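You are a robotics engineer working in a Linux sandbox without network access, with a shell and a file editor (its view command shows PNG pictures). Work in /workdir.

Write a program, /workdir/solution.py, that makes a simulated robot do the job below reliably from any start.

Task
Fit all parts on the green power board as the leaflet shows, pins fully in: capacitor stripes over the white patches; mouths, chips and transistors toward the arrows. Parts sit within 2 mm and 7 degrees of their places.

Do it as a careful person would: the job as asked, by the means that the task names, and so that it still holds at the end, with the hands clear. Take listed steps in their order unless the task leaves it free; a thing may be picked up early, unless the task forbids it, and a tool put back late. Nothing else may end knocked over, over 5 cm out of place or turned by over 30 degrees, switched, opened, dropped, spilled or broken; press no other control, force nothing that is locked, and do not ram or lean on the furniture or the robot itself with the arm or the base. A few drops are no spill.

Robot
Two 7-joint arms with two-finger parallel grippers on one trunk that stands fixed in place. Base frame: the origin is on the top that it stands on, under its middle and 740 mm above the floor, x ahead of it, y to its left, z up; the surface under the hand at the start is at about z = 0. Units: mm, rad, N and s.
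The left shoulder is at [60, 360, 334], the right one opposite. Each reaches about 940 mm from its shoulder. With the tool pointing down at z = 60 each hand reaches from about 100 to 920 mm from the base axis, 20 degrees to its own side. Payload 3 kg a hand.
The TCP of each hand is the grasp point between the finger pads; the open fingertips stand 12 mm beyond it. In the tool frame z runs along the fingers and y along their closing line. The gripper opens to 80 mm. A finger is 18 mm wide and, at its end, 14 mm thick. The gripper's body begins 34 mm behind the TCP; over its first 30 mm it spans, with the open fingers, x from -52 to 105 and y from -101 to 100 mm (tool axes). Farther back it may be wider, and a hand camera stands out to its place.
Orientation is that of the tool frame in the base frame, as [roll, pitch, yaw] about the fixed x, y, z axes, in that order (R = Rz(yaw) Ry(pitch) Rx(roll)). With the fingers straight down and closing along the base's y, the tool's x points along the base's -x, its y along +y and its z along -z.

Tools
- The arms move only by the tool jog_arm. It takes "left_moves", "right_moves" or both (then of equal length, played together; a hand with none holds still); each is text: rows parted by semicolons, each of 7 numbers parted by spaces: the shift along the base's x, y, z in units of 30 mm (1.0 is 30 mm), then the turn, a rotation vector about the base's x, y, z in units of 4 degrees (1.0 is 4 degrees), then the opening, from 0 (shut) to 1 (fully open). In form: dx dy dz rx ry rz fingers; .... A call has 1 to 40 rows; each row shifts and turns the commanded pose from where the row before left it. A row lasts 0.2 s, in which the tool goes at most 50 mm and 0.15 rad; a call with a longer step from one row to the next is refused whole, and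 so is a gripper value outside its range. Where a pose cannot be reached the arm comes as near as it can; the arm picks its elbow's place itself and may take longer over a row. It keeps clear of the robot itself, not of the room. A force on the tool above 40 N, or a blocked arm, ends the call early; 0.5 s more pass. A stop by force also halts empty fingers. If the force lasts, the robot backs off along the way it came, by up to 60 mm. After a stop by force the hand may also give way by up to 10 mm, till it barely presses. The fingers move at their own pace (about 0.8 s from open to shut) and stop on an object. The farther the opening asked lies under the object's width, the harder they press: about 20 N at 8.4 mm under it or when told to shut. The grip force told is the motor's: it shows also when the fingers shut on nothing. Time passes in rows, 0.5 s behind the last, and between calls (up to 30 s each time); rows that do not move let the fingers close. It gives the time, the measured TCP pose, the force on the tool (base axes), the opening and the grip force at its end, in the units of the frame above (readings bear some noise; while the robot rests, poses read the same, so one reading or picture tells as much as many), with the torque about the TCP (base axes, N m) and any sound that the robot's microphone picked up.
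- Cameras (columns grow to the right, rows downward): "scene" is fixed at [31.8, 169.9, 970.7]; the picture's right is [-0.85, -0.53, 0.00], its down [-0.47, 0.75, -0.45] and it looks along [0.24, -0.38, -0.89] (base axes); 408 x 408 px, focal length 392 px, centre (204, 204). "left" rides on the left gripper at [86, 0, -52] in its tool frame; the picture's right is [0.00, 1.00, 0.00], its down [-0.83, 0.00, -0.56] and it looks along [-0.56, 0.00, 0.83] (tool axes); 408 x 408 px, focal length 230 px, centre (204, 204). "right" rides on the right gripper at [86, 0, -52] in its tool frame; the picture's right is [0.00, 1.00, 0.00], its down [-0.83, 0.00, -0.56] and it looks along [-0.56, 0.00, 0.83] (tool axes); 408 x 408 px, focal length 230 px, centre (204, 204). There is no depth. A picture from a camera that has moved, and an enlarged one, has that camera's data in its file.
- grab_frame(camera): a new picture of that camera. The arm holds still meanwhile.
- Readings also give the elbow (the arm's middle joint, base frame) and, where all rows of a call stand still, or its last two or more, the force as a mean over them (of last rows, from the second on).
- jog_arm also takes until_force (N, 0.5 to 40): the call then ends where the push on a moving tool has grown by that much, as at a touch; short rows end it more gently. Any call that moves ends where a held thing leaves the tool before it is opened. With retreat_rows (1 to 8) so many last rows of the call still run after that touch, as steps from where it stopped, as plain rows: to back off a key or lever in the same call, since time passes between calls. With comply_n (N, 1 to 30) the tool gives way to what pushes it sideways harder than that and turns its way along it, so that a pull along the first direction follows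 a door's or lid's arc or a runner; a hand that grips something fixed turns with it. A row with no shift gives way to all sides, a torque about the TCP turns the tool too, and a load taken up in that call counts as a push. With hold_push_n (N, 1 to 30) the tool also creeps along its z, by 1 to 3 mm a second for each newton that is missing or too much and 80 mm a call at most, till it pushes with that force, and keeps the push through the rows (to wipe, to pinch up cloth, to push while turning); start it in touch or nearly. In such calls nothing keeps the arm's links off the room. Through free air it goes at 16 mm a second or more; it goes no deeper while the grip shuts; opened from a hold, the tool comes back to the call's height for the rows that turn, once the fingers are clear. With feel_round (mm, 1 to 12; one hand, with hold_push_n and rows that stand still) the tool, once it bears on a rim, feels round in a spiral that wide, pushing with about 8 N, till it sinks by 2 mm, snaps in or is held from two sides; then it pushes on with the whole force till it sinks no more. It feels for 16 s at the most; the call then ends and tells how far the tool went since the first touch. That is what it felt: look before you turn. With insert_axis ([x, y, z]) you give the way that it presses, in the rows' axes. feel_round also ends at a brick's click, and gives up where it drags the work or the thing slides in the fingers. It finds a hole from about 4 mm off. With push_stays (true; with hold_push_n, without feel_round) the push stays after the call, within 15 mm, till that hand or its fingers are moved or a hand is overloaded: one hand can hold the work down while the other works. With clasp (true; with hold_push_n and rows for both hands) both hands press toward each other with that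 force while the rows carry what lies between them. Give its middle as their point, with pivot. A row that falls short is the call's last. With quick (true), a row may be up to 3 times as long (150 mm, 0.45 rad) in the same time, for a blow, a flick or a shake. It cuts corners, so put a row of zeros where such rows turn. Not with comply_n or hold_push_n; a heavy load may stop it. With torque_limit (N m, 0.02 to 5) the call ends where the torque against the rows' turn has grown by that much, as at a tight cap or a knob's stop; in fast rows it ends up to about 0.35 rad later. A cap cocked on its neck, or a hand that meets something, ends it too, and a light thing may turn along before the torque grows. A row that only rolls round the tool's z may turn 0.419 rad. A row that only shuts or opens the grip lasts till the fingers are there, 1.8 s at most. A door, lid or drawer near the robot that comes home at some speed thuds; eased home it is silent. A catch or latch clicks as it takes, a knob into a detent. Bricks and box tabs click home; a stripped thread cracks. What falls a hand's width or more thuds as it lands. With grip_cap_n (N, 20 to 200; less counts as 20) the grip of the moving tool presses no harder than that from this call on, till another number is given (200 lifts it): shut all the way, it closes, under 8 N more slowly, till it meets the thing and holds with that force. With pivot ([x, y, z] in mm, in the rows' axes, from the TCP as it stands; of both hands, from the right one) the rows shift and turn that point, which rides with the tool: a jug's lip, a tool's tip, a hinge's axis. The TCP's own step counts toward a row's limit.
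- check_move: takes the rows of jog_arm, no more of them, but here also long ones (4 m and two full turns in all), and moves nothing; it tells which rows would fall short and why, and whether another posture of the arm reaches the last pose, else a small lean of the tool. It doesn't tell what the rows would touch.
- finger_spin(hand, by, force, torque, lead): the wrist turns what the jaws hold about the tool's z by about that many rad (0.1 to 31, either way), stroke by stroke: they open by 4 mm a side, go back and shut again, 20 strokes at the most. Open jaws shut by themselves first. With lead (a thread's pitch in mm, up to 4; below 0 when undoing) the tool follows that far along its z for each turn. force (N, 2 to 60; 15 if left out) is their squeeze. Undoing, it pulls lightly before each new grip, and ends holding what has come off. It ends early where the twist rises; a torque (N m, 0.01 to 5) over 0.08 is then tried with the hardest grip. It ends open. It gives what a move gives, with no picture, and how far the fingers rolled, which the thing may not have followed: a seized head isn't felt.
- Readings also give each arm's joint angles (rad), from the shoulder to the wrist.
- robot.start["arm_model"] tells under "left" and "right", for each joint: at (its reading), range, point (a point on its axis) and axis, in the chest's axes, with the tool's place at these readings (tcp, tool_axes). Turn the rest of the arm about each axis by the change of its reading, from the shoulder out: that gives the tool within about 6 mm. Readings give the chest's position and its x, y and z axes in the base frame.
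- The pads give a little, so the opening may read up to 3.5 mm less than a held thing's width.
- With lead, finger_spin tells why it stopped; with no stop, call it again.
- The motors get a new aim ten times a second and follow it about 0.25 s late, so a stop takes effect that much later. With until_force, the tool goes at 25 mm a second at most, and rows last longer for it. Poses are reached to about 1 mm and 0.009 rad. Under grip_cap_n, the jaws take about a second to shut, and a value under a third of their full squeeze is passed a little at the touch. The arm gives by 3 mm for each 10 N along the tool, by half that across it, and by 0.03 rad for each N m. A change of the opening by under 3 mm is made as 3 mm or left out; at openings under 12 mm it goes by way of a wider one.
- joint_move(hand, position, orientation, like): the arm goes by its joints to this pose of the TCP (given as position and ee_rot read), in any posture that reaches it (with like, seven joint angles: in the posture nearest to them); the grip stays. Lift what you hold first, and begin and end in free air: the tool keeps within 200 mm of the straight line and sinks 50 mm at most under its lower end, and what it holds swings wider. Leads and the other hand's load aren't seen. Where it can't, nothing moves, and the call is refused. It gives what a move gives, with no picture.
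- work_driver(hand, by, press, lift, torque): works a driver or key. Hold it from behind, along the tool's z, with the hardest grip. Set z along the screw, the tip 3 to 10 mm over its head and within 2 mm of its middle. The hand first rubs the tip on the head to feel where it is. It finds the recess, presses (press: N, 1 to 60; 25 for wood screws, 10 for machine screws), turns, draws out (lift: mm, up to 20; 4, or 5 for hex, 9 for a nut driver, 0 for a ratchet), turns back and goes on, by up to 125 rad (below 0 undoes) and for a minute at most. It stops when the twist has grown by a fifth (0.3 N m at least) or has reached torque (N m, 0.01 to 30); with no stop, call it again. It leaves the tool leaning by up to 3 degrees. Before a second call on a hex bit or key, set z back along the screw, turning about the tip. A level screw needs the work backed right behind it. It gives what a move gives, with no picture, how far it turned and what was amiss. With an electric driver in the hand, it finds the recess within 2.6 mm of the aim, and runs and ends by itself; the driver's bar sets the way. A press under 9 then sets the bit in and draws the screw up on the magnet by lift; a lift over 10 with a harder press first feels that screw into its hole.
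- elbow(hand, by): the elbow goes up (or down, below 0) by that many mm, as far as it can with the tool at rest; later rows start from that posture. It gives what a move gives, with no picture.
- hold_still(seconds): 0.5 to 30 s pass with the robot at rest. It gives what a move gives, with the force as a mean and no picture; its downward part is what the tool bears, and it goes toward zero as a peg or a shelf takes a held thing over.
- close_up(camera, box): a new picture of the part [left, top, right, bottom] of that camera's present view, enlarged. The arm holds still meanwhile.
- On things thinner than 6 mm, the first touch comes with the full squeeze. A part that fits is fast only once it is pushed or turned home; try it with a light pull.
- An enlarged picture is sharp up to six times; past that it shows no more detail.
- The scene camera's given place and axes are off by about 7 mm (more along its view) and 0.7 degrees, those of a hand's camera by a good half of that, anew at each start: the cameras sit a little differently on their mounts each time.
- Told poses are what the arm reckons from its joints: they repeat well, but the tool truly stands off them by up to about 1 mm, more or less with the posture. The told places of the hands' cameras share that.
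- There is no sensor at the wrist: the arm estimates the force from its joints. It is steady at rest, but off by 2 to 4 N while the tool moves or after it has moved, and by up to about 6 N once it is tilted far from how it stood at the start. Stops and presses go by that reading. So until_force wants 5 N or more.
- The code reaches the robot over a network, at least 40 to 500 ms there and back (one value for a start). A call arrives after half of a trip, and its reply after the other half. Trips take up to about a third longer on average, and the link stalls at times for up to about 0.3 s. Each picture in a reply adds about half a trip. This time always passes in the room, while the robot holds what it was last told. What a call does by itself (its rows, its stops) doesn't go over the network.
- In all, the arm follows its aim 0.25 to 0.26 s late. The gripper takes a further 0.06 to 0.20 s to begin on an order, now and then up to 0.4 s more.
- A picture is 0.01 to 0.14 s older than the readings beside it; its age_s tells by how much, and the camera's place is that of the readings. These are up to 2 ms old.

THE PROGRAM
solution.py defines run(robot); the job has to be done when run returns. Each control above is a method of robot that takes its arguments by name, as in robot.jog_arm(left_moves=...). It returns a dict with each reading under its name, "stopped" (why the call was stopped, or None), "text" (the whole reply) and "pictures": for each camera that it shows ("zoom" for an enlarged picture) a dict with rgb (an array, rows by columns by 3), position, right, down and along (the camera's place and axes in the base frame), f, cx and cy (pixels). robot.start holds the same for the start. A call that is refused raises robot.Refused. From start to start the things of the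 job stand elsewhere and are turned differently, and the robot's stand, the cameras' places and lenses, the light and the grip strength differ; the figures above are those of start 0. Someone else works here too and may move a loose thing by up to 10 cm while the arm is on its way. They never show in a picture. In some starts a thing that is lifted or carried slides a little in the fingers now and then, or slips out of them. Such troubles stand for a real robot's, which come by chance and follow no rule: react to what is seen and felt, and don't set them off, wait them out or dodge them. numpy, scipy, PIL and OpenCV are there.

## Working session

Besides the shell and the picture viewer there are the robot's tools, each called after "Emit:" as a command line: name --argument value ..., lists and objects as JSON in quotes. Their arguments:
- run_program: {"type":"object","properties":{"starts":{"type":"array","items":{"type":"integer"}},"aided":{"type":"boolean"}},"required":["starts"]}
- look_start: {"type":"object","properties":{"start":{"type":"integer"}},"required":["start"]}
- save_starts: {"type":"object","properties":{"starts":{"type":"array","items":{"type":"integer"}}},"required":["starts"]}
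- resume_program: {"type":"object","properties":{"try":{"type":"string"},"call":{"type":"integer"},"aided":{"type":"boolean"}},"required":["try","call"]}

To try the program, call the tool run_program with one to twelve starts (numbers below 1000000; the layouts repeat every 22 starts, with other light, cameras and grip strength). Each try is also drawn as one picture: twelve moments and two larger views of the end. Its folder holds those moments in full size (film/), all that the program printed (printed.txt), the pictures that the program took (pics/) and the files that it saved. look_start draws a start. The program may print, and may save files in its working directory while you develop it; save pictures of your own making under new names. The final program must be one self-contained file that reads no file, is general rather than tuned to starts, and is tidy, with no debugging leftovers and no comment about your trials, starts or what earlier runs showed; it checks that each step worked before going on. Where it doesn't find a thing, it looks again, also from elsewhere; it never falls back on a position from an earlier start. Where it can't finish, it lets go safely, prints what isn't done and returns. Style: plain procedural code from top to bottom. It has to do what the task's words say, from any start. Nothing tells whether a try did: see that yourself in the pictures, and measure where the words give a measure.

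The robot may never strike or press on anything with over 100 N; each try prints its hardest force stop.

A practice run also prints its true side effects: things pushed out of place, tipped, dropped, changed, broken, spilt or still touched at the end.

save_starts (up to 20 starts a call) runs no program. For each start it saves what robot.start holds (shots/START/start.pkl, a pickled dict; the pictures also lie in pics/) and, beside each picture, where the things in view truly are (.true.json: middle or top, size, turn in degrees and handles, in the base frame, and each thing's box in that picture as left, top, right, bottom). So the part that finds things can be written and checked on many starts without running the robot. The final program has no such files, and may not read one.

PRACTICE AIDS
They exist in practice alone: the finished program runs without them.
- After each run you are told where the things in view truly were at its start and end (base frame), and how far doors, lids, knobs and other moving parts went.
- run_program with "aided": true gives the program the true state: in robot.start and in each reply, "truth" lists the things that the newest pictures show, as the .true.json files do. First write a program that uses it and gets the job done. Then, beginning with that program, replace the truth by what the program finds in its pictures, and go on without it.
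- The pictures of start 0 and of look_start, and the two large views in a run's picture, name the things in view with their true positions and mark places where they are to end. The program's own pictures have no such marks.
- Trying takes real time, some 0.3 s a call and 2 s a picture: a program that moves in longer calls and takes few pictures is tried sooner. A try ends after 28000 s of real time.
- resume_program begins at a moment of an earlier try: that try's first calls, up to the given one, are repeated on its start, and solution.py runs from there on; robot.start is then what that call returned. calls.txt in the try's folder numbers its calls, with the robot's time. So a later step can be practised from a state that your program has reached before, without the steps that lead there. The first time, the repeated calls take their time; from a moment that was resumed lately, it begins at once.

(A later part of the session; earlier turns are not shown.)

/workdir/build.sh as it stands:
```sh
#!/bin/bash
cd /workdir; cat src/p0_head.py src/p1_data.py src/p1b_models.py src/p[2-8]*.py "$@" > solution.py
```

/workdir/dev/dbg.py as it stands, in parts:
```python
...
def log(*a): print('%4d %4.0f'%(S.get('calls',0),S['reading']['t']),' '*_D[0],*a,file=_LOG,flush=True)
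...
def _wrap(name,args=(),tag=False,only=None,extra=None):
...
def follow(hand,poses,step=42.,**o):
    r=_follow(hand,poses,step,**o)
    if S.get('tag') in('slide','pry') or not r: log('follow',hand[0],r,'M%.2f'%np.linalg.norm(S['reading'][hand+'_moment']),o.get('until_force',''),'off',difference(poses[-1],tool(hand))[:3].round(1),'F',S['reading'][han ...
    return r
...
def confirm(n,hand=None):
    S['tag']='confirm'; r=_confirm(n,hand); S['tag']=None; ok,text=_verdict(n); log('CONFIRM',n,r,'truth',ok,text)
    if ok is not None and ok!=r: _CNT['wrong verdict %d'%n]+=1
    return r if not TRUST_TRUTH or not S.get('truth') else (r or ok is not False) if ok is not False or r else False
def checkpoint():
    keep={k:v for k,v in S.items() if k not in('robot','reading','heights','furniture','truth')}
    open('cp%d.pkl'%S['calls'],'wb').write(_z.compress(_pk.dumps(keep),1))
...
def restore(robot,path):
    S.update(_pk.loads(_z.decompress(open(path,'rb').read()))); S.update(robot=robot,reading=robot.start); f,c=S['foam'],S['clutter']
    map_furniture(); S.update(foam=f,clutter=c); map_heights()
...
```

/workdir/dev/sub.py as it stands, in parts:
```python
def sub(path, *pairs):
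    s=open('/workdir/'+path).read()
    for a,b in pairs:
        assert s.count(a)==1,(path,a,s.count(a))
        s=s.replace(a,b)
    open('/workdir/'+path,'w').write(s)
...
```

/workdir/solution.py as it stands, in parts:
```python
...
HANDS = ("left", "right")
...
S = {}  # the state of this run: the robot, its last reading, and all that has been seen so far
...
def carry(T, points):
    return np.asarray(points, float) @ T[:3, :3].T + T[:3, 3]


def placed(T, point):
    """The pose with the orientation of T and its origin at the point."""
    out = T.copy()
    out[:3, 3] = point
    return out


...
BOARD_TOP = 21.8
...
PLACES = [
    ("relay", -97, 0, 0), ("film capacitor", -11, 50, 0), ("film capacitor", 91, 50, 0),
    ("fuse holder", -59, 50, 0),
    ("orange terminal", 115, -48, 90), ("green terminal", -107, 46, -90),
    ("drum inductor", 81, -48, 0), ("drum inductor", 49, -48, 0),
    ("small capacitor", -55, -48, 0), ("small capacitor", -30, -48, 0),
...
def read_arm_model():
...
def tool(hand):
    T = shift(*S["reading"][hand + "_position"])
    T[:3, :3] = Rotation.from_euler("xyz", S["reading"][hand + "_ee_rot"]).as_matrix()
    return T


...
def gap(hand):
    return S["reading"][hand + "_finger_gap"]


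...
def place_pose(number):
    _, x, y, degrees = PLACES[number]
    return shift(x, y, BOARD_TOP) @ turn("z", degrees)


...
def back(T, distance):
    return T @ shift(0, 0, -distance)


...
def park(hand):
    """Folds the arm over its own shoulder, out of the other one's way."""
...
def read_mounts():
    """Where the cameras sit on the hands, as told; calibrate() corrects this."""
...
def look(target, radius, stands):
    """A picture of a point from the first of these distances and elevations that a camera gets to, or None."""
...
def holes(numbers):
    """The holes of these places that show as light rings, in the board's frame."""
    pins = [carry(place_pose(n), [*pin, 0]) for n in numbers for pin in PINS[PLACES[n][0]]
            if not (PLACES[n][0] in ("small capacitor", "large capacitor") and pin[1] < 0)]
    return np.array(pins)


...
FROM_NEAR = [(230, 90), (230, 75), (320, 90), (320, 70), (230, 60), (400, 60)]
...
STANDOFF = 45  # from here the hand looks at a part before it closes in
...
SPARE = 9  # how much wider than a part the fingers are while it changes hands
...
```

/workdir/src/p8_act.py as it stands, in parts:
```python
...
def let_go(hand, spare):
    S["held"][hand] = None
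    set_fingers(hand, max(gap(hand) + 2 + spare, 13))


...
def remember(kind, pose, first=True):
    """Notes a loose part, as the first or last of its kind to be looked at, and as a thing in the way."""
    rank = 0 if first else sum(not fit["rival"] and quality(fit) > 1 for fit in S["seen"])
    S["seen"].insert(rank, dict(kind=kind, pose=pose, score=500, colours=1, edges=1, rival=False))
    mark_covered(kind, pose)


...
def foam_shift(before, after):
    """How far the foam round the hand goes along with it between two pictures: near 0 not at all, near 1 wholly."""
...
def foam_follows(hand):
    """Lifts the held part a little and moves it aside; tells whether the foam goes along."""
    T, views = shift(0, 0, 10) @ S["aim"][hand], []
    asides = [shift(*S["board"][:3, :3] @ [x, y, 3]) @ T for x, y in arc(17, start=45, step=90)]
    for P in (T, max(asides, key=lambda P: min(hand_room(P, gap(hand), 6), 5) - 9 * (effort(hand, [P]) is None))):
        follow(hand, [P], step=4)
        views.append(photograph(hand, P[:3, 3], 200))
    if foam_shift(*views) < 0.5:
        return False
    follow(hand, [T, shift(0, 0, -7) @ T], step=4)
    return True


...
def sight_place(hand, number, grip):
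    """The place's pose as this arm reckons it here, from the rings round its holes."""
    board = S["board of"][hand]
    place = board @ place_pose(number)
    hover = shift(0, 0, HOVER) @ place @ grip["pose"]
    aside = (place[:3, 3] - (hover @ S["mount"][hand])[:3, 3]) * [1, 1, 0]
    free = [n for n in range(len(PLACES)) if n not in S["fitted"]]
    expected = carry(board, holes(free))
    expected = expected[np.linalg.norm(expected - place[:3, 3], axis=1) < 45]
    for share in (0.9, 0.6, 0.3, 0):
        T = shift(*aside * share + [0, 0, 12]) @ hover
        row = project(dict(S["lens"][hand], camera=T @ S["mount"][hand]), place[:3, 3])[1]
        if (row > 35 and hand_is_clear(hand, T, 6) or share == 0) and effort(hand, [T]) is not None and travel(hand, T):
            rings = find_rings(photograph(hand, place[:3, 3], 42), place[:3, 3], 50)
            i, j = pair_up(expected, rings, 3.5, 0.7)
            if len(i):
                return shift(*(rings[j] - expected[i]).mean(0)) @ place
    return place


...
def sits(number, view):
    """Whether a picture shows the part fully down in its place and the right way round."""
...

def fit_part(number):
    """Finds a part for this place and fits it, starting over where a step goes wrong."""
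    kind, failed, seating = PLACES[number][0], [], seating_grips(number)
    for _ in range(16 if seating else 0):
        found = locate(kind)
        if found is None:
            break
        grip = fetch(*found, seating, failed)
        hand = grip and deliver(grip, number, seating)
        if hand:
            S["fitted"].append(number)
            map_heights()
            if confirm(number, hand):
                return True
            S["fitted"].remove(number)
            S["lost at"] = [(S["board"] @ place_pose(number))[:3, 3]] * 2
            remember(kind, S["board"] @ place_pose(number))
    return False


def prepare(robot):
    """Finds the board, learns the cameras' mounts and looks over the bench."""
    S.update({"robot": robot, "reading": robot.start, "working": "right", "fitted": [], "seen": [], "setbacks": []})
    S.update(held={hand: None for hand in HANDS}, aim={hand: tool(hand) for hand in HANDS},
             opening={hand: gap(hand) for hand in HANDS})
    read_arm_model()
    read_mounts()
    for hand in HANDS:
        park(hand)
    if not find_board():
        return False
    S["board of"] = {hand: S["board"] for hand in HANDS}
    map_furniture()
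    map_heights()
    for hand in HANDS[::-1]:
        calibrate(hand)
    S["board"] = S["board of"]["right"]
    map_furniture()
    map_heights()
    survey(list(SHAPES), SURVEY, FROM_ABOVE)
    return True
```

```bash
cd /workdir && cat src/p4_cam.py && cat dev/sub.py dev/o.py dev/load.py dev/p.py dev/q.py
```

```text
# ---------------------------------------------------------------- pictures

def read_mounts():
    """Where the cameras sit on the hands, as told; calibrate() corrects this."""
    S["mount"], S["lens"], S["balance"] = {}, {}, {}
    for hand in HANDS:
        picture = S["robot"].start["pictures"][hand]
        camera = shift(*picture["position"])
        axes = np.array([picture["right"], picture["down"], picture["along"]]).T
        camera[:3, :3] = Rotation.from_matrix(axes).as_matrix()
        S["mount"][hand] = inverse(tool(hand)) @ camera
        S["lens"][hand] = dict(f=picture["f"], centre=np.array([picture["cx"], picture["cy"]]),
                               size=picture["rgb"].shape[0])
        S["balance"][hand] = np.ones(3)


def project(view, points):
    """Pixel positions (pixel middles are whole numbers) of points."""
    p = carry(inverse(view["camera"]), points)
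    return view["centre"] + view["f"] * p[..., :2] / np.maximum(p[..., 2:], 1)


def on_level(view, pixels, z):
    """Where the rays through these pixels meet a level plane."""
    flat = (np.asarray(pixels, float) - view["centre"]) / view["f"]
    rays = np.concatenate([flat, np.ones_like(flat[..., :1])], -1) @ view["camera"][:3, :3].T
    return view["camera"][:3, 3] + rays * (z - view["camera"][2, 3]) / rays[..., 2:]


def photograph(hand, target, radius):
    """An enlarged picture of all within a radius of a point, by the hand's camera as it stands."""
    lens = dict(S["lens"][hand], camera=tool(hand) @ S["mount"][hand])
    depth = carry(inverse(lens["camera"]), target)[2]
    half = np.clip(lens["f"] * radius / depth, lens["size"] / 12, lens["size"] / 2)
    middle = np.clip(project(lens, target), half, lens["size"] - half)
    box = [int(round(x)) for x in (*(middle - half), *(middle + half))]
    picture = command("close_up", camera=hand, box=box)["pictures"]["zoom"]
    rgb = np.clip(picture["rgb"] * S["balance"][hand], 0, 255).astype(np.float32)
    blinds = [(tool(h), finger_pack(round(gap(h)))) for h in HANDS if apart(tool(h), shift(*target))[0] < 150]
    return mark_bench(dict(rgb=rgb, camera=lens["camera"], f=picture["f"], hand=hand, tool=tool(hand), gap=gap(hand),
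                           centre=np.array([picture["cx"], picture["cy"]]) - 0.5,
                           blinds=blinds + ([(S["board"], CARRIER)] if "board" in S else [])))


def finger_pack(opening):
    return packed([block("black", b[0:2], b[2:4], b[4:6])[1] for b in finger_boxes(opening, opening) + [-0.6, 0.6] * 3])


def sample(image, pixels, border=cv2.BORDER_REPLICATE):
    pixels = pixels.astype(np.float32)
    return cv2.remap(image, pixels[..., 0], pixels[..., 1], cv2.INTER_LINEAR, borderMode=border)


def viewpoints(hand, target, distance, elevation):
    """Tool poses from which the hand's camera sees a point, with their costs, the cheapest first."""
    found = []
    for bearing in range(0, 360, 30) if elevation < 90 else (0,):
        eye = target + distance * carry(turn("z", bearing) @ turn("y", elevation), [-1, 0, 0])
        if "heights" in S and headroom(np.linspace(target, eye, 12)[3:], 0) < 0:
            continue
        for heading, lean in itertools.product(range(0, 360, 30), (0, 20, 45)):
            T = turn("z", heading) @ turn("y", lean) @ DOWN
            T = placed(T, eye - T[:3, :3] @ S["mount"][hand][:3, 3])
            off = angle((T @ S["mount"][hand])[:3, 2], unit(target - eye))
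            work = effort(hand, [T]) if off < 30 and hand_is_clear(hand, T, 20) else None
            if work is not None:
                found.append((work + off / 40 + lean / 100 + 0.2 * np.abs(posture(hand, T) - joints(hand)).max(), T))
    return sorted(found, key=lambda item: item[0])


def look(target, radius, stands):
    """A picture of a point from the first of these distances and elevations that a camera gets to, or None."""
    for distance, elevation in stands:
        options = [(cost + 0.7 * (hand != S["working"]), hand, T) for hand in HANDS if not S["held"][hand]
                   for cost, T in viewpoints(hand, np.asarray(target, float), distance, elevation)[:2]]
        for cost, hand, T in sorted(options, key=lambda item: item[0]):
            if cost < 4.5:
                work_with(hand)
                if travel(hand, T):
                    return photograph(hand, target, radius)
    return None


# ---------------------------------------------------------------- finding the board

def holes(numbers):
    """The holes of these places that show as light rings, in the board's frame."""
    pins = [carry(place_pose(n), [*pin, 0]) for n in numbers for pin in PINS[PLACES[n][0]]
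            if not (PLACES[n][0] in ("small capacitor", "large capacitor") and pin[1] < 0)]
    return np.array(pins)


def find_rings(view, middle, radius):
    """The solder rings that a picture shows on the board's level, around a point."""
    steps = np.arange(-radius, radius, 0.25)
    x, y = np.meshgrid(middle[0] + steps, middle[1] + steps, indexing="ij")
    flat = sample(view["rgb"][..., 0], project(view, np.stack([x, y, np.full_like(x, BOARD_TOP)], -1)))
    r = np.hypot(*np.mgrid[-14:15, -14:15]) / 4
    ring = cv2.GaussianBlur(((r > 1.1) & (r < 2.3)).astype(np.float32), (0, 0), 1.4)
    match = cv2.matchTemplate(flat, ring, cv2.TM_CCOEFF_NORMED)
    strong = (match > 0.62) & (cv2.matchTemplate(flat, ring, cv2.TM_CCOEFF) > 1000) & (match == grown(match, 10))
    found = []
    for i, j in np.argwhere(strong[1:-1, 1:-1]) + 1:
        fine = [(a - c) / (2 * (a - 2 * b + c) - 1e-9) for a, b, c in (match[i - 1:i + 2, j], match[i, j - 1:j + 2])]
        found.append([x[i + 14, 0] + fine[0] / 4, y[0, j + 14] + fine[1] / 4, BOARD_TOP])
    return np.array(found).reshape(-1, 3)


def pair_up(expected, rings, reach, tolerance, scales=(1,)):
    """Indices of the holes and rings that agree, after the common shift and scale on which most of them do."""
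    found = [((), ())]
    for scale in scales if len(rings) else ():
        offsets = (rings + (scale - 1) * (rings - rings.mean(0)))[None, :, :2] - expected[:, None, :2]
        i, j = np.nonzero(np.linalg.norm(offsets, axis=2) < reach)
        if len(i):
            near = np.linalg.norm(offsets[i, j][:, None] - offsets[i, j], axis=2) < tolerance
            best = near[np.argmax(near.sum(1) - np.linalg.norm(offsets[i, j], axis=1) / (2 * reach))]
            found.append((i[best], j[best]))
    return max(found, key=lambda pairs: len(pairs[0]))


def board_from_rings(rings, guess, reach):
    """The board's pose that explains the most rings, and their number."""
    pattern = holes(range(len(PLACES)))
    poses = [guess @ turn("z", flip + degrees) for flip in (0, 180) for degrees in np.arange(-4, 4.1, 1)]
    i, j = max((pair_up(carry(T, pattern), rings, reach, 1.5, (1, 0.98, 1.02)) for T in poses),
               key=lambda pairs: len(pairs[0]))
    if len(i) < 3:
        return guess, 0
    a, b = (p[:, 0] + 1j * p[:, 1] for p in (pattern[i], rings[j]))
    spin = np.angle(np.vdot(a - a.mean(), b - b.mean()))
    middle = b.mean() - np.exp(1j * spin) * a.mean()
    return shift(middle.real, middle.imag, 0) @ turn("z", np.degrees(spin)), len(i)


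def green_plates(view):
    """Rough poses of the green patches in a picture, those of the board's size first."""
    r, g, b = np.moveaxis(cv2.GaussianBlur(view["rgb"], (0, 0), 1), 2, 0)
    green = cv2.morphologyEx(((g > 1.2 * r) & (g > 1.12 * b)).astype(np.uint8), cv2.MORPH_CLOSE, np.ones((5, 5)))
    plates = []
    for outline in cv2.findContours(green, cv2.RETR_EXTERNAL, cv2.CHAIN_APPROX_NONE)[0]:
        middle, (length, width), degrees = cv2.minAreaRect(
            on_level(view, outline[:, 0], BOARD_TOP)[:, :2].astype(np.float32))
        if length < width:
            length, width, degrees = width, length, degrees + 90
        misfit = abs(length - 244) + abs(width - 141)
        if misfit < 90:
            plates.append((misfit, shift(*middle, 0) @ turn("z", degrees)))
    return [T for _, T in sorted(plates, key=lambda plate: plate[0])]


def find_board():
    for x, y in ((310, -130), (310, -330), (310, 100), (310, -530), (450, -130), (310, 350)):
        view = look([x, y, 0], 440, [(440, 90), (440, 75)])
        for guess in green_plates(view)[:2] if view else []:
            middle = guess[:3, 3] + [0, 0, BOARD_TOP]
            rings = find_rings(photograph(view["hand"], middle, 145), middle, 150)
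            board, count = board_from_rings(rings, guess, 25)
            if count >= 15:
                S["board"] = board
                return True
    return False


def calibrate(hand):
    """Finds the camera's true mount and colour cast, and the board as this arm reckons it."""
    work_with(hand)
    shoulder = S["arms"][hand]["point"][0]
    spots = carry(S["board"], [(x, 0, BOARD_TOP) for x in range(-70, 71, 20)])
    spot = min(spots, key=lambda p: abs(np.linalg.norm((p - shoulder)[:2]) - 480))
    stands = [(cost + extra, T) for distance, elevation, extra in ((190, 90, 0), (180, 65, 0), (230, 55, 0.7), (300, 50, 1.5))
              for cost, T in viewpoints(hand, spot, distance, elevation)]
    pattern, sightings, whites, tried = holes(range(len(PLACES))), [], [], []
    patches = carry(S["board"], [(x, -10, BOARD_TOP) for x in (-56, -53, -50, -18, -15, -12)])
    while stands and len(sightings) < 4 and len(tried) < 9:
        _, T = min(stands, key=lambda stand: stand[0] - min([apart(stand[1], P)[1] for P in tried] + [90]) / 20)
        tried.append(T)
        if not travel(hand, T):
            continue
        view = photograph(hand, spot, 95)
        rings = find_rings(view, spot, 130)
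        i, j = pair_up(carry(S["board"], pattern), rings, 20, 2.5, np.arange(0.93, 1.08, 0.0175))
        if len(i) >= 10:
            sightings.append((view, pattern[i], project(view, rings[j])))
            moved = (rings[j] - carry(S["board"], pattern[i])).mean(0)
            whites += list(sample(view["rgb"], project(view, patches + moved)[None], cv2.BORDER_CONSTANT)[0])
    if len(sightings) < 3:
        return False

    def misfit(x):
        board, mount = S["board"] @ twist([0, 0, x[3] / 100], x[:3]), S["mount"][hand] @ twist(x[7:10] / 100, x[4:7])
        errors = [x[2:3], x[4:7] * 0.02, x[7:10] * 0.15, x[10:] * 0.6]
        for (view, points, pixels), wobble in zip(sightings, x[10:].reshape(-1, 6)):
            camera = view["tool"] @ twist(wobble[3:] / 400, wobble[:3]) @ mount
            errors.append((project(dict(view, camera=camera), carry(board, points)) - pixels).ravel() * 170 / view["f"])
        return np.concatenate(errors)

    x = least_squares(misfit, np.zeros(10 + 6 * len(sightings)), loss="soft_l1", f_scale=0.2).x
    S["mount"][hand] = S["mount"][hand] @ twist(x[7:10] / 100, x[4:7])
    S["board of"][hand] = S["board"] @ twist([0, 0, x[3] / 100], [x[0], x[1], 0])
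    whites = np.array([w for w in whites if w.min() > 90 and w.max() < 250]).reshape(-1, 3)
    if len(whites):
        white = np.median(whites / whites.mean(1, keepdims=True), axis=0)
        S["balance"][hand] = np.clip(1 / white, 0.8, 1.25)
    return True
def sub(path, *pairs):
    s=open('/workdir/'+path).read()
    for a,b in pairs:
        assert s.count(a)==1,(path,a,s.count(a))
        s=s.replace(a,b)
    open('/workdir/'+path,'w').write(s)
def redef(path,name,text):
    import re
    s=open('/workdir/'+path).read(); i=s.index('def %s('%name); m=re.search(r'\n\n\n|\n*\Z',s[i:]); 
    t=text.strip('\n'); j=i+m.start()
    open('/workdir/'+path,'w').write(s[:i]+t+s[j:] if t else (s[:i]+s[j:].lstrip('\n')).rstrip('\n')+'\n')
import pickle,sys,glob,zlib,numpy as np,cv2
np.set_printoptions(precision=2,suppress=True,linewidth=170)
def show(im,n='a'): cv2.imwrite(f'/workdir/v/{n}.png',np.clip(im,0,255).astype(np.uint8)[...,::-1] if im.ndim==3 else np.clip(im,0,255).astype(np.uint8))
def mont(ims,cols,n='a'):
    ims=list(ims)
    while len(ims)%cols: ims.append(ims[0]*0)
    show(np.vstack([np.hstack(ims[i:i+cols]) for i in range(0,len(ims),cols)]),n)
def stream(path):
    out=[]
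    with open(path,'rb') as f:
        while True:
            try: out.append(pickle.load(f))
            except Exception: return out
class Pics(list):
    def __getitem__(s,i):
        p=list.__getitem__(s,i); return dict(p,rgb=cv2.imdecode(p['rgb'],1))
def rundir(run): return glob.glob(f'/workdir/runs/{run}')[0] if glob.glob(f'/workdir/runs/{run}') else glob.glob(f'/workdir/runs/{run}*')[0]
def cps(run): return sorted(int(f.split('/cp')[-1][:-4]) for f in glob.glob(rundir(run)+'/cp*.pkl'))
def cp(run,call=10**9): return pickle.loads(zlib.decompress(open(rundir(run)+'/cp%d.pkl'%max([c for c in cps(run) if c<=call] or cps(run)[:1]),'rb').read()))
def dump(run):
    d=rundir(run)
    if glob.glob(d+'/dump.pkl'): return pickle.load(open(d+'/dump.pkl','rb'))
    return dict(pics=Pics(stream(d+'/pics.pkl')),ev=stream(d+'/ev.pkl'))
import glob as _g,time
exec(open('/workdir/dev/o.py').read())
for _f in sorted(_g.glob('/workdir/src/p*.py')): exec(compile(open(_f).read(),_f,'exec'))
SILK=np.ones(3)
NAMES={'blue relay':'relay','yellow film capacitor':'film capacitor','large transformer':'transformer','red control card':'control card'}
def V(p): return mark_bench(dict(p,gap=p["gaps"][p["hand"]],rgb=p["rgb"].astype(np.float32),blinds=p.get("blinds",[(S["board"],CARRIER)])))
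def world(D):
    S.update(D['S']); S['fitted']=[]; S['seen']=[]; map_furniture(); [note_bench(V(p)) for p in D['pics'] if p['tag']=='survey']; map_heights()
def overlay(fit,view,size=300,rad=32,draw=True,gam=.75):
    m=MODELS[fit['kind']]; view=shifted(view,fit['wobble']); c=carry(fit['pose'],m['middle']); px=project(view,c); s=size/2/(view['f']*rad/np.linalg.norm(c-view['camera'][:3,3]))
    A=np.array([[s,0,size/2-s*px[0]],[0,s,size/2-s*px[1]]]); im=cv2.warpAffine(view['rgb'],A,(size,size),flags=cv2.INTER_CUBIC); im=(255*(np.clip(im,0,255)/255)**gam).astype(np.uint8)
    if draw:
      for me,col in ((measure_edges,(0,255,255)),(measure_pins,(255,0,255))):
        r=me(m,fit['pose'],view,.6)
        for p,e,o in zip(project(view,r[:,:3])@A[:,:2].T+A[:,2],r[:,7],r[:,6]):
            cv2.circle(im,(int(p[0]*16),int(p[1]*16)),12,col if e>.25 and abs(o)<.4 else (255,60,0),-1,cv2.LINE_AA,4)
      cv2.putText(im,'%.0f c%.2f e%.2f p%.2f'%(fit['score'],fit['colours'],fit['edges'],fit['pins']),(2,12),0,.42,(255,255,255))
    return im
def desc(f):
    T=f['pose']; return '%-16s %s tilt %.0f sc %.0f c%.2f e%.2f p%.2f'%(f['kind'],carry(T,MODELS[f['kind']]['middle']-[0,0,2.2]).round(1),angle(T[:3,2],[0,0,1]),f['score'],f['colours'],f['edges'],f['pins'])
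def state(run,call=10**9):
    S.update(cp(run,call)); f,c=S['foam'],S['clutter']; map_furniture(); S.update(foam=f,clutter=c); map_heights()
def at(p):
    S['reading']={}
    for h in HANDS: S['reading'].update({h+'_position':p['tools'][h][:3,3],h+'_ee_rot':Rotation.from_matrix(p['tools'][h][:3,:3]).as_euler('xyz'),h+'_joint angles':p['joints'][h],h+'_finger_gap':p['gaps'][h]}); S['aim'][h]=p['tools'][h]
exec(open('/workdir/dev/o.py').read())
D=dump(sys.argv[1]); ims=[]; cols=int(sys.argv[2]); sz=min(408,1224//cols)
for n in sys.argv[3:]:
    p=D['pics'][int(n)]; im=cv2.resize((255*(p['rgb']/255.)**.75).astype(np.uint8),(sz,sz),interpolation=cv2.INTER_AREA)
    cv2.putText(im,'%s %s %s'%(n,p['hand'][0],p['tag']),(2,14),0,.5,(255,255,0)); ims.append(im)
mont(ims,cols)
exec(open('/workdir/dev/o.py').read())
# q.py COLS run:n run:n ... ; run:tag picks all pics with that tag
ims=[]; cols=int(sys.argv[1]); sz=min(408,1224//cols); Ds={}
for a in sys.argv[2:]:
    run,ns=a.split(':'); D=Ds.setdefault(run,None) or dump(run); Ds[run]=D
    for n in ns.split(','):
        idx=[int(n)] if n.isdigit() else list(range(int(n.split('-')[0]),int(n.split('-')[1])+1)) if n[0].isdigit() else [i for i,p in enumerate(list.__iter__(D['pics'])) if p['tag']==n]
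        for i in idx:
            p=D['pics'][i]; im=cv2.resize((255*(p['rgb']/255.)**.75).astype(np.uint8),(sz,sz),interpolation=cv2.INTER_AREA)
            cv2.putText(im,'%s:%d %s %s'%(run.split('start')[-1],i,p['hand'][0],p['tag']),(2,14),0,.5,(255,255,0)); ims.append(im)
mont(ims[:30],cols)
```

```bash
cd /workdir && cat src/p5_fit.py
```

```text
# ---------------------------------------------------------------- fitting a model to pictures

ON_BENCH = (4, 4, 0.5, 0.05, 0.05, 0.3)  # how far a first guess of a loose part's pose is trusted


def likeness(rgb, paint):
    """How well colours agree with a paint (a name, or an array of numbers): 0 to 1."""
    number = PAINT_NAMES.index(paint) if isinstance(paint, str) else paint
    hue, pale, deep, width, dark, bright = np.moveaxis(PAINT_TABLE[number], -1, 0)
    r, g, b = np.moveaxis(rgb, -1, 0)
    value = np.maximum(np.maximum(r, g), b)
    x, y = r - (g + b) / 2, (g - b) * 0.866
    cos, sin = np.cos(np.radians(hue)), np.sin(np.radians(hue))
    along, across = x * cos + y * sin, np.abs(y * cos - x * sin)
    off = np.maximum(np.maximum(pale * value - along, along - deep * value), 0) ** 2
    off += np.maximum(across - width * value, 0) ** 2
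    off = off / (1.5 + 0.035 * value) ** 2 + np.maximum(np.maximum(dark - value, value - bright), 0) ** 2 / 150
    return np.exp(-off / 2)


def mark_bench(view):
    """Adds to a view where it shows the foam pads, and how much each pixel looks like bare mat or foam."""
    rgb = cv2.GaussianBlur(view["rgb"], (0, 0), 0.8)
    mat, foam = likeness(rgb, "mat"), likeness(rgb, "foam")
    dimmest = 0.75 * np.median(rgb[mat > 0.5, 2]) if (mat > 0.5).mean() > 0.1 else 70
    count, labels, stats, _ = cv2.connectedComponentsWithStats(
        cv2.morphologyEx(((foam > 0.5) & (rgb[..., 0] > dimmest)).astype(np.uint8), cv2.MORPH_OPEN, disc(3)))
    view["pads"] = np.zeros(mat.shape, np.uint8)
    for label in range(1, count):
        if stats[label, 4] > 300 * (view["f"] / view["camera"][2, 3]) ** 2:
            cv2.fillConvexPoly(view["pads"], cv2.convexHull(cv2.findNonZero((labels == label).astype(np.uint8))), 1)
    if view["pads"].any():
        foam *= (rgb[..., 0] > 0.5 * np.median(rgb[view["pads"] > 0, 0])) * cv2.dilate(view["pads"], disc(3))
        mat = np.maximum(mat, foam)
    view["bare"] = mat
    return view


def disc(radius):
    return cv2.getStructuringElement(cv2.MORPH_ELLIPSE, (2 * int(round(radius)) + 1,) * 2)


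def gain(rgb, bare, paint):
    """What it counts for a pose that it puts this paint on these colours."""
    return likeness(rgb, paint) * (1.5 - bare) - 0.5 - 0.3 * bare


def in_sight(model, pose, view, points):
    """Which points of a part a picture shows: neither the part itself nor a blind is in the way."""
    eye = carry(inverse(pose), view["camera"][:3, 3])
    pixels = project(view, carry(pose, points))
    seen = (pixels > 3).all(1) & (pixels < len(view["rgb"]) - 4).all(1) & (first_hit(model["pack"], eye, points)[1] < 0.4)
    for T, pack in view["blinds"]:
        seen &= first_hit(pack, carry(inverse(T), view["camera"][:3, 3]), carry(inverse(T) @ pose, points))[1] < 0
    return seen


def profiles(pose, view, points, along, reach):
    """The colours on short lines across edges: their directions in space, steps in mm, and colours."""
    points, along = carry(pose, points), along @ pose[:3, :3].T
    rays = points - view["camera"][:3, 3]
    across = unit(np.cross(along, rays))
    step = max(0.15, 0.7 * np.linalg.norm(rays, axis=1).mean() / view["f"])
    steps = np.arange(-int(reach / step) - 8, int(reach / step) + 9) * step
    lines = points[:, None] + steps[:, None] * across[:, None]
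    colours = sum(sample(view["rgb"], project(view, lines + k * along[:, None])) for k in (-0.45, 0, 0.45)) / 3
    return points, across, steps, colours


def best_peaks(steps, strength, evidence, reach):
    """On each line the place of the likeliest peak, and its evidence."""
    before, at, after = strength[:, :-2], strength[:, 1:-1], strength[:, 2:]
    evidence = evidence[:, 1:-1] * (at >= before) * (at > after)
    rows, k = np.arange(len(at)), (evidence * np.exp(-0.5 * (steps[1:-1] / reach * 1.5) ** 2)).argmax(1)
    before, at, after = before[rows, k], at[rows, k], after[rows, k]
    fine = np.clip((after - before) / np.maximum(2 * (2 * at - before - after), 1e-6), -0.5, 0.5)
    return steps[k + 1] + fine * (steps[1] - steps[0]), evidence[rows, k]


def measure_edges(model, pose, view, reach):
    """Points on the visible edges, directions across them, how far off they show, and the evidence."""
    eye, edges = carry(inverse(pose), view["camera"][:3, 3]), model["edges"]
    toward = unit(eye - edges[:, :3])
    one, two = (edges[:, 6:9] * toward).sum(1), (edges[:, 9:12] * toward).sum(1)
    sharp = (edges[:, 6:9] * edges[:, 9:12]).sum(1) < 0.75
    useful = ((one > 0) != (two > 0)) | (sharp & (np.minimum(one, two) > 0.12))
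    edges = edges[useful & (np.abs((edges[:, 3:6] * toward).sum(1)) < 0.9)]
    edges = edges[in_sight(model, pose, view, edges[:, :3])]
    if not len(edges):
        return np.zeros((0, 8))
    points, across, steps, colours = profiles(pose, view, edges[:, :3], edges[:, 3:6], reach)
    colours = (colours[:, :-1] + colours[:, 1:]) / 2
    jump = np.linalg.norm(colours[:, 5:-3] - colours[:, 3:-5], axis=2)
    sides = [(colours[:, 1:-7] + colours[:, 2:-6]) / 2, (colours[:, 6:-2] + colours[:, 7:-1]) / 2]
    solids = [first_hit(model["pack"], eye, edges[:, :3] + k * across @ pose[:3, :3])[0] for k in (-0.45, 0.45)]
    paints = [model["paints"][np.where(a < 0, b, a)][:, None] for a, b in (solids, solids[::-1])]
    evidence = jump / (jump + 5 + 0.06 * np.maximum(*sides).max(2))
    for side, solid, paint in zip(sides, solids, paints):
        like, floor = likeness(side, paint), np.where(paint == MIRROR, 0.6, 0.12)
        evidence *= np.where(solid[:, None] < 0, 1 - 0.7 * like * (1 - likeness(side, "mat")), floor + (1 - floor) * like)
    off, evidence = best_peaks((steps[4:-5] + steps[5:-4]) / 2, jump, evidence, reach)
    return np.c_[points, across, off, evidence][np.maximum(*solids) >= 0]


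def measure_pins(model, pose, view, reach):
    """The same for the pins, which show as thin lines that differ from both their sides."""
    pins = model["pins"][in_sight(model, pose, view, model["pins"])]
    if not len(pins):
        return np.zeros((0, 8))
    points, across, steps, colours = profiles(pose, view, pins, np.tile([0, 0, 1.0], (len(pins), 1)), reach + 1)
    wide, half = min(7, int(round(1.0 / (steps[1] - steps[0])))), max(1, int(0.46 / (steps[1] - steps[0])))
    at = np.arange(7, len(steps) - 7)
    ridge = np.mean([np.minimum(*(np.linalg.norm(colours[:, at + k] - colours[:, at + side], axis=2)
                                  for side in (-wide, wide))) for k in range(-half, half + 1)], axis=0)
    off, evidence = best_peaks(steps[at], ridge, ridge ** 2 / (ridge ** 2 + 25 ** 2), reach)
    return np.c_[points, across, off, evidence]


def shifted(view, wobble):
    """The view with its camera moved by its share of the error between the arms' reckonings."""
    return dict(view, camera=shift(*(view.get("slack", np.zeros((3, 3))) @ wobble)) @ view["camera"])


def refine(kind, pose, views, reaches=(3, 2, 1.2, 0.7), wobble=(0, 0, 0), trust=(4, 4, 4, 0.3, 0.3, 0.3), prior=None):
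    """Moves a pose till the part's edges and pins lie on those of the pictures."""
    model, wobble = MODELS[kind], np.array(wobble, float)
    prior = (pose if prior is None else prior) @ shift(*model["middle"])
    firm = np.r_[1 / np.array(trust), 1, 1, 1] ** 2
    for reach in reaches:
        middle, rows = carry(pose, model["middle"]), []
        for view in views:
            for measure, weight in ((measure_edges, 1), (measure_pins, 2)):
                m = measure(model, pose, shifted(view, wobble), reach)
                rows.append(np.c_[m[:, 3:6], np.cross(m[:, :3] - middle, m[:, 3:6]),
                                  -m[:, 3:6] @ view.get("slack", np.zeros((3, 3))), m[:, 6], weight * m[:, 7]])
        rows = np.vstack(rows)
        J, off, evidence = rows[:, :9], rows[:, 9], rows[:, 10]
        pull, x = np.r_[difference(pose @ shift(*model["middle"]), prior), -wobble], np.zeros(9)
        for scale in reach * np.array([1, 0.6, 0.4, 0.3]):
            w = 4 * evidence / (1 + ((off - J @ x) / scale) ** 2) ** 2
            x = np.linalg.solve(J.T * w @ J + np.diag(firm), J.T @ (w * off) + firm * pull)
        pose = twist(x[3:6], middle + x[:3]) @ shift(*-middle) @ pose
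        wobble = wobble + x[6:]
    return judge(kind, pose, views, wobble)


def judge(kind, pose, views, wobble=np.zeros(3)):
    """How well a pose explains the pictures: a sum, and the shares of colours, edges and pins that agree."""
    model, colours, edges, pins = MODELS[kind], [], [], []
    for view in views:
        view, skin = shifted(view, wobble), model["skin"]
        toward = unit(carry(inverse(pose), view["camera"][:3, 3]) - skin[:, :3])
        facing = (toward * skin[:, 3:6]).sum(1)
        mirrored = (2 * facing[:, None] * skin[:, 3:6] - toward) @ pose[:3, :3].T @ view.get("up", (0, 0, 1))
        telling = (facing > 0.1) & ((skin[:, 7] != MIRROR) | (mirrored > 0))  # bright metal that mirrors the bench isn't
        skin, facing = skin[telling], facing[telling]
        seen = in_sight(model, pose, view, skin[:, :3])
        if seen.any():
            pixels = project(view, carry(pose, skin[seen, :3]))[None]
            gains = gain(sample(view["rgb"], pixels), sample(view["bare"], pixels), skin[seen, 7].astype(int))[0]
            colours.append(np.c_[gains, (skin[:, 6] * facing)[seen]])
        for found, measure in ((edges, measure_edges), (pins, measure_pins)):
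            m = measure(model, pose, view, 0.6)
            found.append(m[:, 7] * np.exp(-0.5 * (m[:, 6] / 0.35) ** 2))
    colours, edges, pins = np.vstack(colours + [[0, 1]]), np.concatenate(edges), np.concatenate(pins)
    return dict(kind=kind, pose=pose, wobble=wobble, colours=np.average(colours[:, 0], weights=colours[:, 1]),
                edges=edges.sum() / max(len(edges), 1), pins=pins.sum() / max(len(pins), 1),
                score=0.3 * colours[:, 0] @ colours[:, 1] + (edges - 0.2).sum() + 4 * (pins - 0.3).sum())


def attitudes(tilts, step):
    """Orientations of a part: a group with all headings for each side that may be up."""
    return [[turn("z", heading) @ turn("x", tilt) @ turn("z", roll) for heading in range(0, 360, 15)] for tilt in tilts
            for roll in (range(0, 360, step) if 0 < tilt < 180 else [0])]


RESTING = attitudes((0, 90, 180), 90)
LEANING = attitudes((20, 45, 70, 115, 150), 45)


def match_templates(kind, view, spot, reach, groups):
    """For each group of orientations the one, and the place near the spot, that suits a picture best."""
    model, cell, half = MODELS[kind], 1.4, 22
    eye = view["camera"][:3, 3]
    depth, ahead = np.linalg.norm(spot - eye), unit(spot - eye)
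    right = unit(np.cross(view["camera"][:3, 1], ahead))
    axes = np.array([right, np.cross(ahead, right), ahead])
    steps = np.arange(-int(reach / cell) - half, int(reach / cell) + half + 1) * cell
    plane = spot + np.stack(np.meshgrid(steps, steps), -1) @ axes[:2]
    pixels = project(view, plane)
    rgb = sample(cv2.GaussianBlur(view["rgb"], (0, 0), 0.25 * cell * view["f"] / depth), pixels)
    inside = ((pixels > 0) & (pixels < len(view["rgb"]))).all(2)
    gains = {paint: (gain(rgb, sample(view["bare"], pixels), paint) * inside).astype(np.float32) for paint in set(model["paints"])}
    found = []
    for group in groups:
        tries = []
        for T in group:
            R = axes @ T[:3, :3]
            skin = model["skin"][model["skin"][:, 3:6] @ R[2] < 0.1]
            p = (skin[:, :3] - model["middle"] - 0.4 * skin[:, 3:6]) @ R.T
            order = np.argsort(-p[:, 2])
            cells = np.rint(p[order, :2] / (1 + p[order, 2:] / depth) / cell).astype(int) + half
            template = np.full((2 * half + 1,) * 2, -1)
            template[cells[:, 1], cells[:, 0]] = skin[order, 7]
            total = sum(cv2.matchTemplate(G, (template == paint).astype(np.float32), cv2.TM_CCORR) for paint, G in gains.items())
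            _, best, _, (i, j) = cv2.minMaxLoc(total)
            tries.append((best, placed(T, plane[j + half, i + half]) @ shift(*-model["middle"])))
        found.append(max(tries, key=lambda item: item[0]))
    return sorted(found, key=lambda item: -item[0])


def set_down(kind, pose, eye):
    """The pose moved along the line of sight till the part rests on the bench."""
    model = MODELS[kind]
    for _ in range(2):
        body, tips, middle = (carry(pose, p) for p in (model["skin"][::5, :3], model["tips"], model["middle"]))
        level = BOARD_TOP if 0 < S["furniture"][map_cells(middle)] < 30 else 0
        under = np.maximum(FOAM_TOP * S["foam"][map_cells(body[:, None] + 2 * BALL[::2])].min(1), level)
        in_holes = any(PLACES[n][0] == kind and np.linalg.norm((S["board"] @ place_pose(n) - pose)[:2, 3]) < 4
                       for n in range(len(PLACES)))
        sink = min(np.percentile(body[:, 2] - under, 2), tips[:, 2].min() - level + PIN_LENGTH * in_holes)
        pose = shift(*(middle - eye) * sink / (eye - middle)[2]) @ pose
    return pose


def rests(fit):
    """Whether a pose is one in which the part stays by itself on a level top."""
    up = fit["pose"][2, :3]
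    return np.abs(up).max() > 0.98 or fit["kind"] in ROUND and abs(up[2]) < 0.15


def merit(fit):
    return fit["score"] * (1 if rests(fit) else 0.85)


def twins(kind, pose, flips):
    """The poses in which a part would have much the same outline."""
    middle = shift(*MODELS[kind]["middle"])
    rolls = range(0, 360, 20) if kind in ROUND else (0, 180)
    return [pose @ middle @ turn("x", flip) @ turn("z", roll) @ inverse(middle) for flip in flips for roll in rolls]


def best_twin(fit, views, doubt=0, flips=(0, 180), **options):
    """The fit turned the way round that explains the pictures best, if that is better by more than the doubt."""
    kind = fit["kind"]
    fits = sorted((judge(kind, T, views, fit["wobble"]) for T in twins(kind, fit["pose"], flips)), key=lambda f: -f["score"])
    fits = [refine(kind, f["pose"], views, (1.5, 1, 0.7), f["wobble"], **options) for f in fits[:4]]
    return max(fits + [fit], key=lambda f: f["score"] - doubt * (apart(f["pose"], fit["pose"])[1] > 90))


def best_height(fit, views):
    """The fit to the first of two views, moved up along its line of sight to where the second has the part."""
    sight = views[0]["camera"][:3, 3] - carry(fit["pose"], MODELS[fit["kind"]]["middle"])
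    fits = [refine(fit["kind"], shift(*sight * up / sight[2]) @ fit["pose"], views, (3, 2)) for up in range(0, 40, 6)]
    best = refine(fit["kind"], max(fits, key=lambda f: f["score"])["pose"], views)
    return best if best["pose"][2, 3] > fit["pose"][2, 3] + 4 and convincing(best) else fit


def recognise(kind, view, spot, reach):
    """The likeliest fits of a loose part near a spot to one picture from above, the best first."""
    eye, fits = view["camera"][:3, 3], []
    for groups, count in ((RESTING, 4), (LEANING, 8)):
        rough = match_templates(kind, view, spot, reach, groups)[:count]
        some = [refine(kind, set_down(kind, T, eye), [view], trust=ON_BENCH) for _, T in rough]
        fits += [best_twin(f, [view], trust=ON_BENCH) for f in sorted(some, key=lambda f: -f["score"])[:2]]
    return sorted(fits, key=merit, reverse=True)
```

```bash
cd /workdir && cp -r src src_old4 && cat > /tmp/ed.py <<'EOF'
exec(open('/workdir/dev/sub.py').read())
sub('src/p8_act.py',("""    if foam_shift(*views) < 0.5:
        return False""","""    if foam_shift(*views) < 0.6:
        return False"""),
("""            if confirm(number, hand):
                return True
            S["fitted"].remove(number)
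            S["lost at"] = [(S["board"] @ place_pose(number))[:3, 3]] * 2
            remember(kind, S["board"] @ place_pose(number))
    return False
""","""            if confirm(number, hand):
                return True
            strike_off(number)
    return False
"""),
("""def fit_part(number):
""",'''def strike_off(number):
    """Counts a part that doesn't sit in its place as a loose one again."""
    place = S["board"] @ place_pose(number)
    S["fitted"].remove(number)
    S["lost at"] = [place[:3, 3]] * 2
    remember(PLACES[number][0], place)


def fit_part(number):
'''),
("""    S.update({"robot": robot, "reading": robot.start, "working": "right", "fitted": [], "seen": [], "setbacks": []})
    S.update(held={hand: None for hand in HANDS}, aim={hand: tool(hand) for hand in HANDS},
             opening={hand: gap(hand) for hand in HANDS})
    read_arm_model()
    read_mounts()
    for hand in HANDS:
        park(hand)
""","""    for hand in HANDS:
        park(hand)
"""),("def prepare(robot):","def prepare():"))
open('/workdir/src/p8_act.py','a').write('''

def check_board():
    """Looks over all fitted parts once more, and strikes off those that no longer sit."""
    unsure = list(S["fitted"])
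    for x, elevation in itertools.product((-80, 0, 80), (90, 60)):
        view = look(carry(S["board"], [x, 0, BOARD_TOP + 12]), 85, [(220, elevation)] + FROM_NEAR)
        unsure = [n for n in unsure if not (view and abs(PLACES[n][1] - x) < 45 and sits(n, view))]
    for number in unsure:
        if not confirm(number):
            strike_off(number)


def missing():
    return [number for number in range(len(PLACES)) if number not in S["fitted"]]


def finish():
    """Lowers what a hand still holds till it touches, lets go, and folds both arms."""
    for hand in HANDS:
        if S["held"][hand]:
            follow(hand, [placed(tool(hand), [*tool(hand)[:2, 3], 15])], step=4, until_force=7)
            let_go(hand, SPARE)
            follow(hand, [back(S["aim"][hand], STANDOFF)], step=15)
        park(hand)


def run(robot):
    S.update({"robot": robot, "reading": robot.start, "working": "right", "fitted": [], "seen": [], "setbacks": []})
    S.update(held={hand: None for hand in HANDS}, aim={hand: tool(hand) for hand in HANDS},
             opening={hand: gap(hand) for hand in HANDS})
    read_arm_model()
    read_mounts()
    if prepare():
        for _ in range(2):
            for number in missing():
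                fit_part(number)
            check_board()
            if not missing():
                break
    else:
        print("The board was not found.")
    finish()
    for number in missing():
        print("Not fitted: part %d of the leaflet, a %s." % (number + 1, PLACES[number][0]))
''')
sub('src/p8_act.py',("""    free = [n for n in range(len(PLACES)) if n not in S["fitted"]]
    expected = carry(board, holes(free))
""","""    expected = carry(board, holes(missing()))
"""))
EOF
python3 /tmp/ed.py
cat > dev/full.py <<'EOF'
TRUST_TRUTH=False
_wrap('check_board',(),True); _wrap('strike_off',(0,))
_run=run
def run(robot):
    import glob
    try:
        if robot.start['t']>1:
            restore(robot,glob.glob('/workdir/runs/%s/cp%d.pkl'%RESUME)[0])
            for n in NUMBERS or missing():
                if n not in S['fitted']: fit_part(n)
            if not NUMBERS: check_board()
            finish()
        else: _run(robot)
    except Exception: log(_tb.format_exc()); print(_tb.format_exc()[-500:])
    checkpoint(); log('END',missing(),dict(_CNT)); print('missing',missing(),'cpu',round(_t.process_time()))
NUMBERS=[]
EOF
./build.sh dev/dbg.py dev/full.py && python3 -c "import ast;ast.parse(open('solution.py').read())" && df -h /workdir | tail -1 && du -sh runs
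```

```text
/dev/vda        252G  2.7G   79G   4% /
1.3G	runs
```

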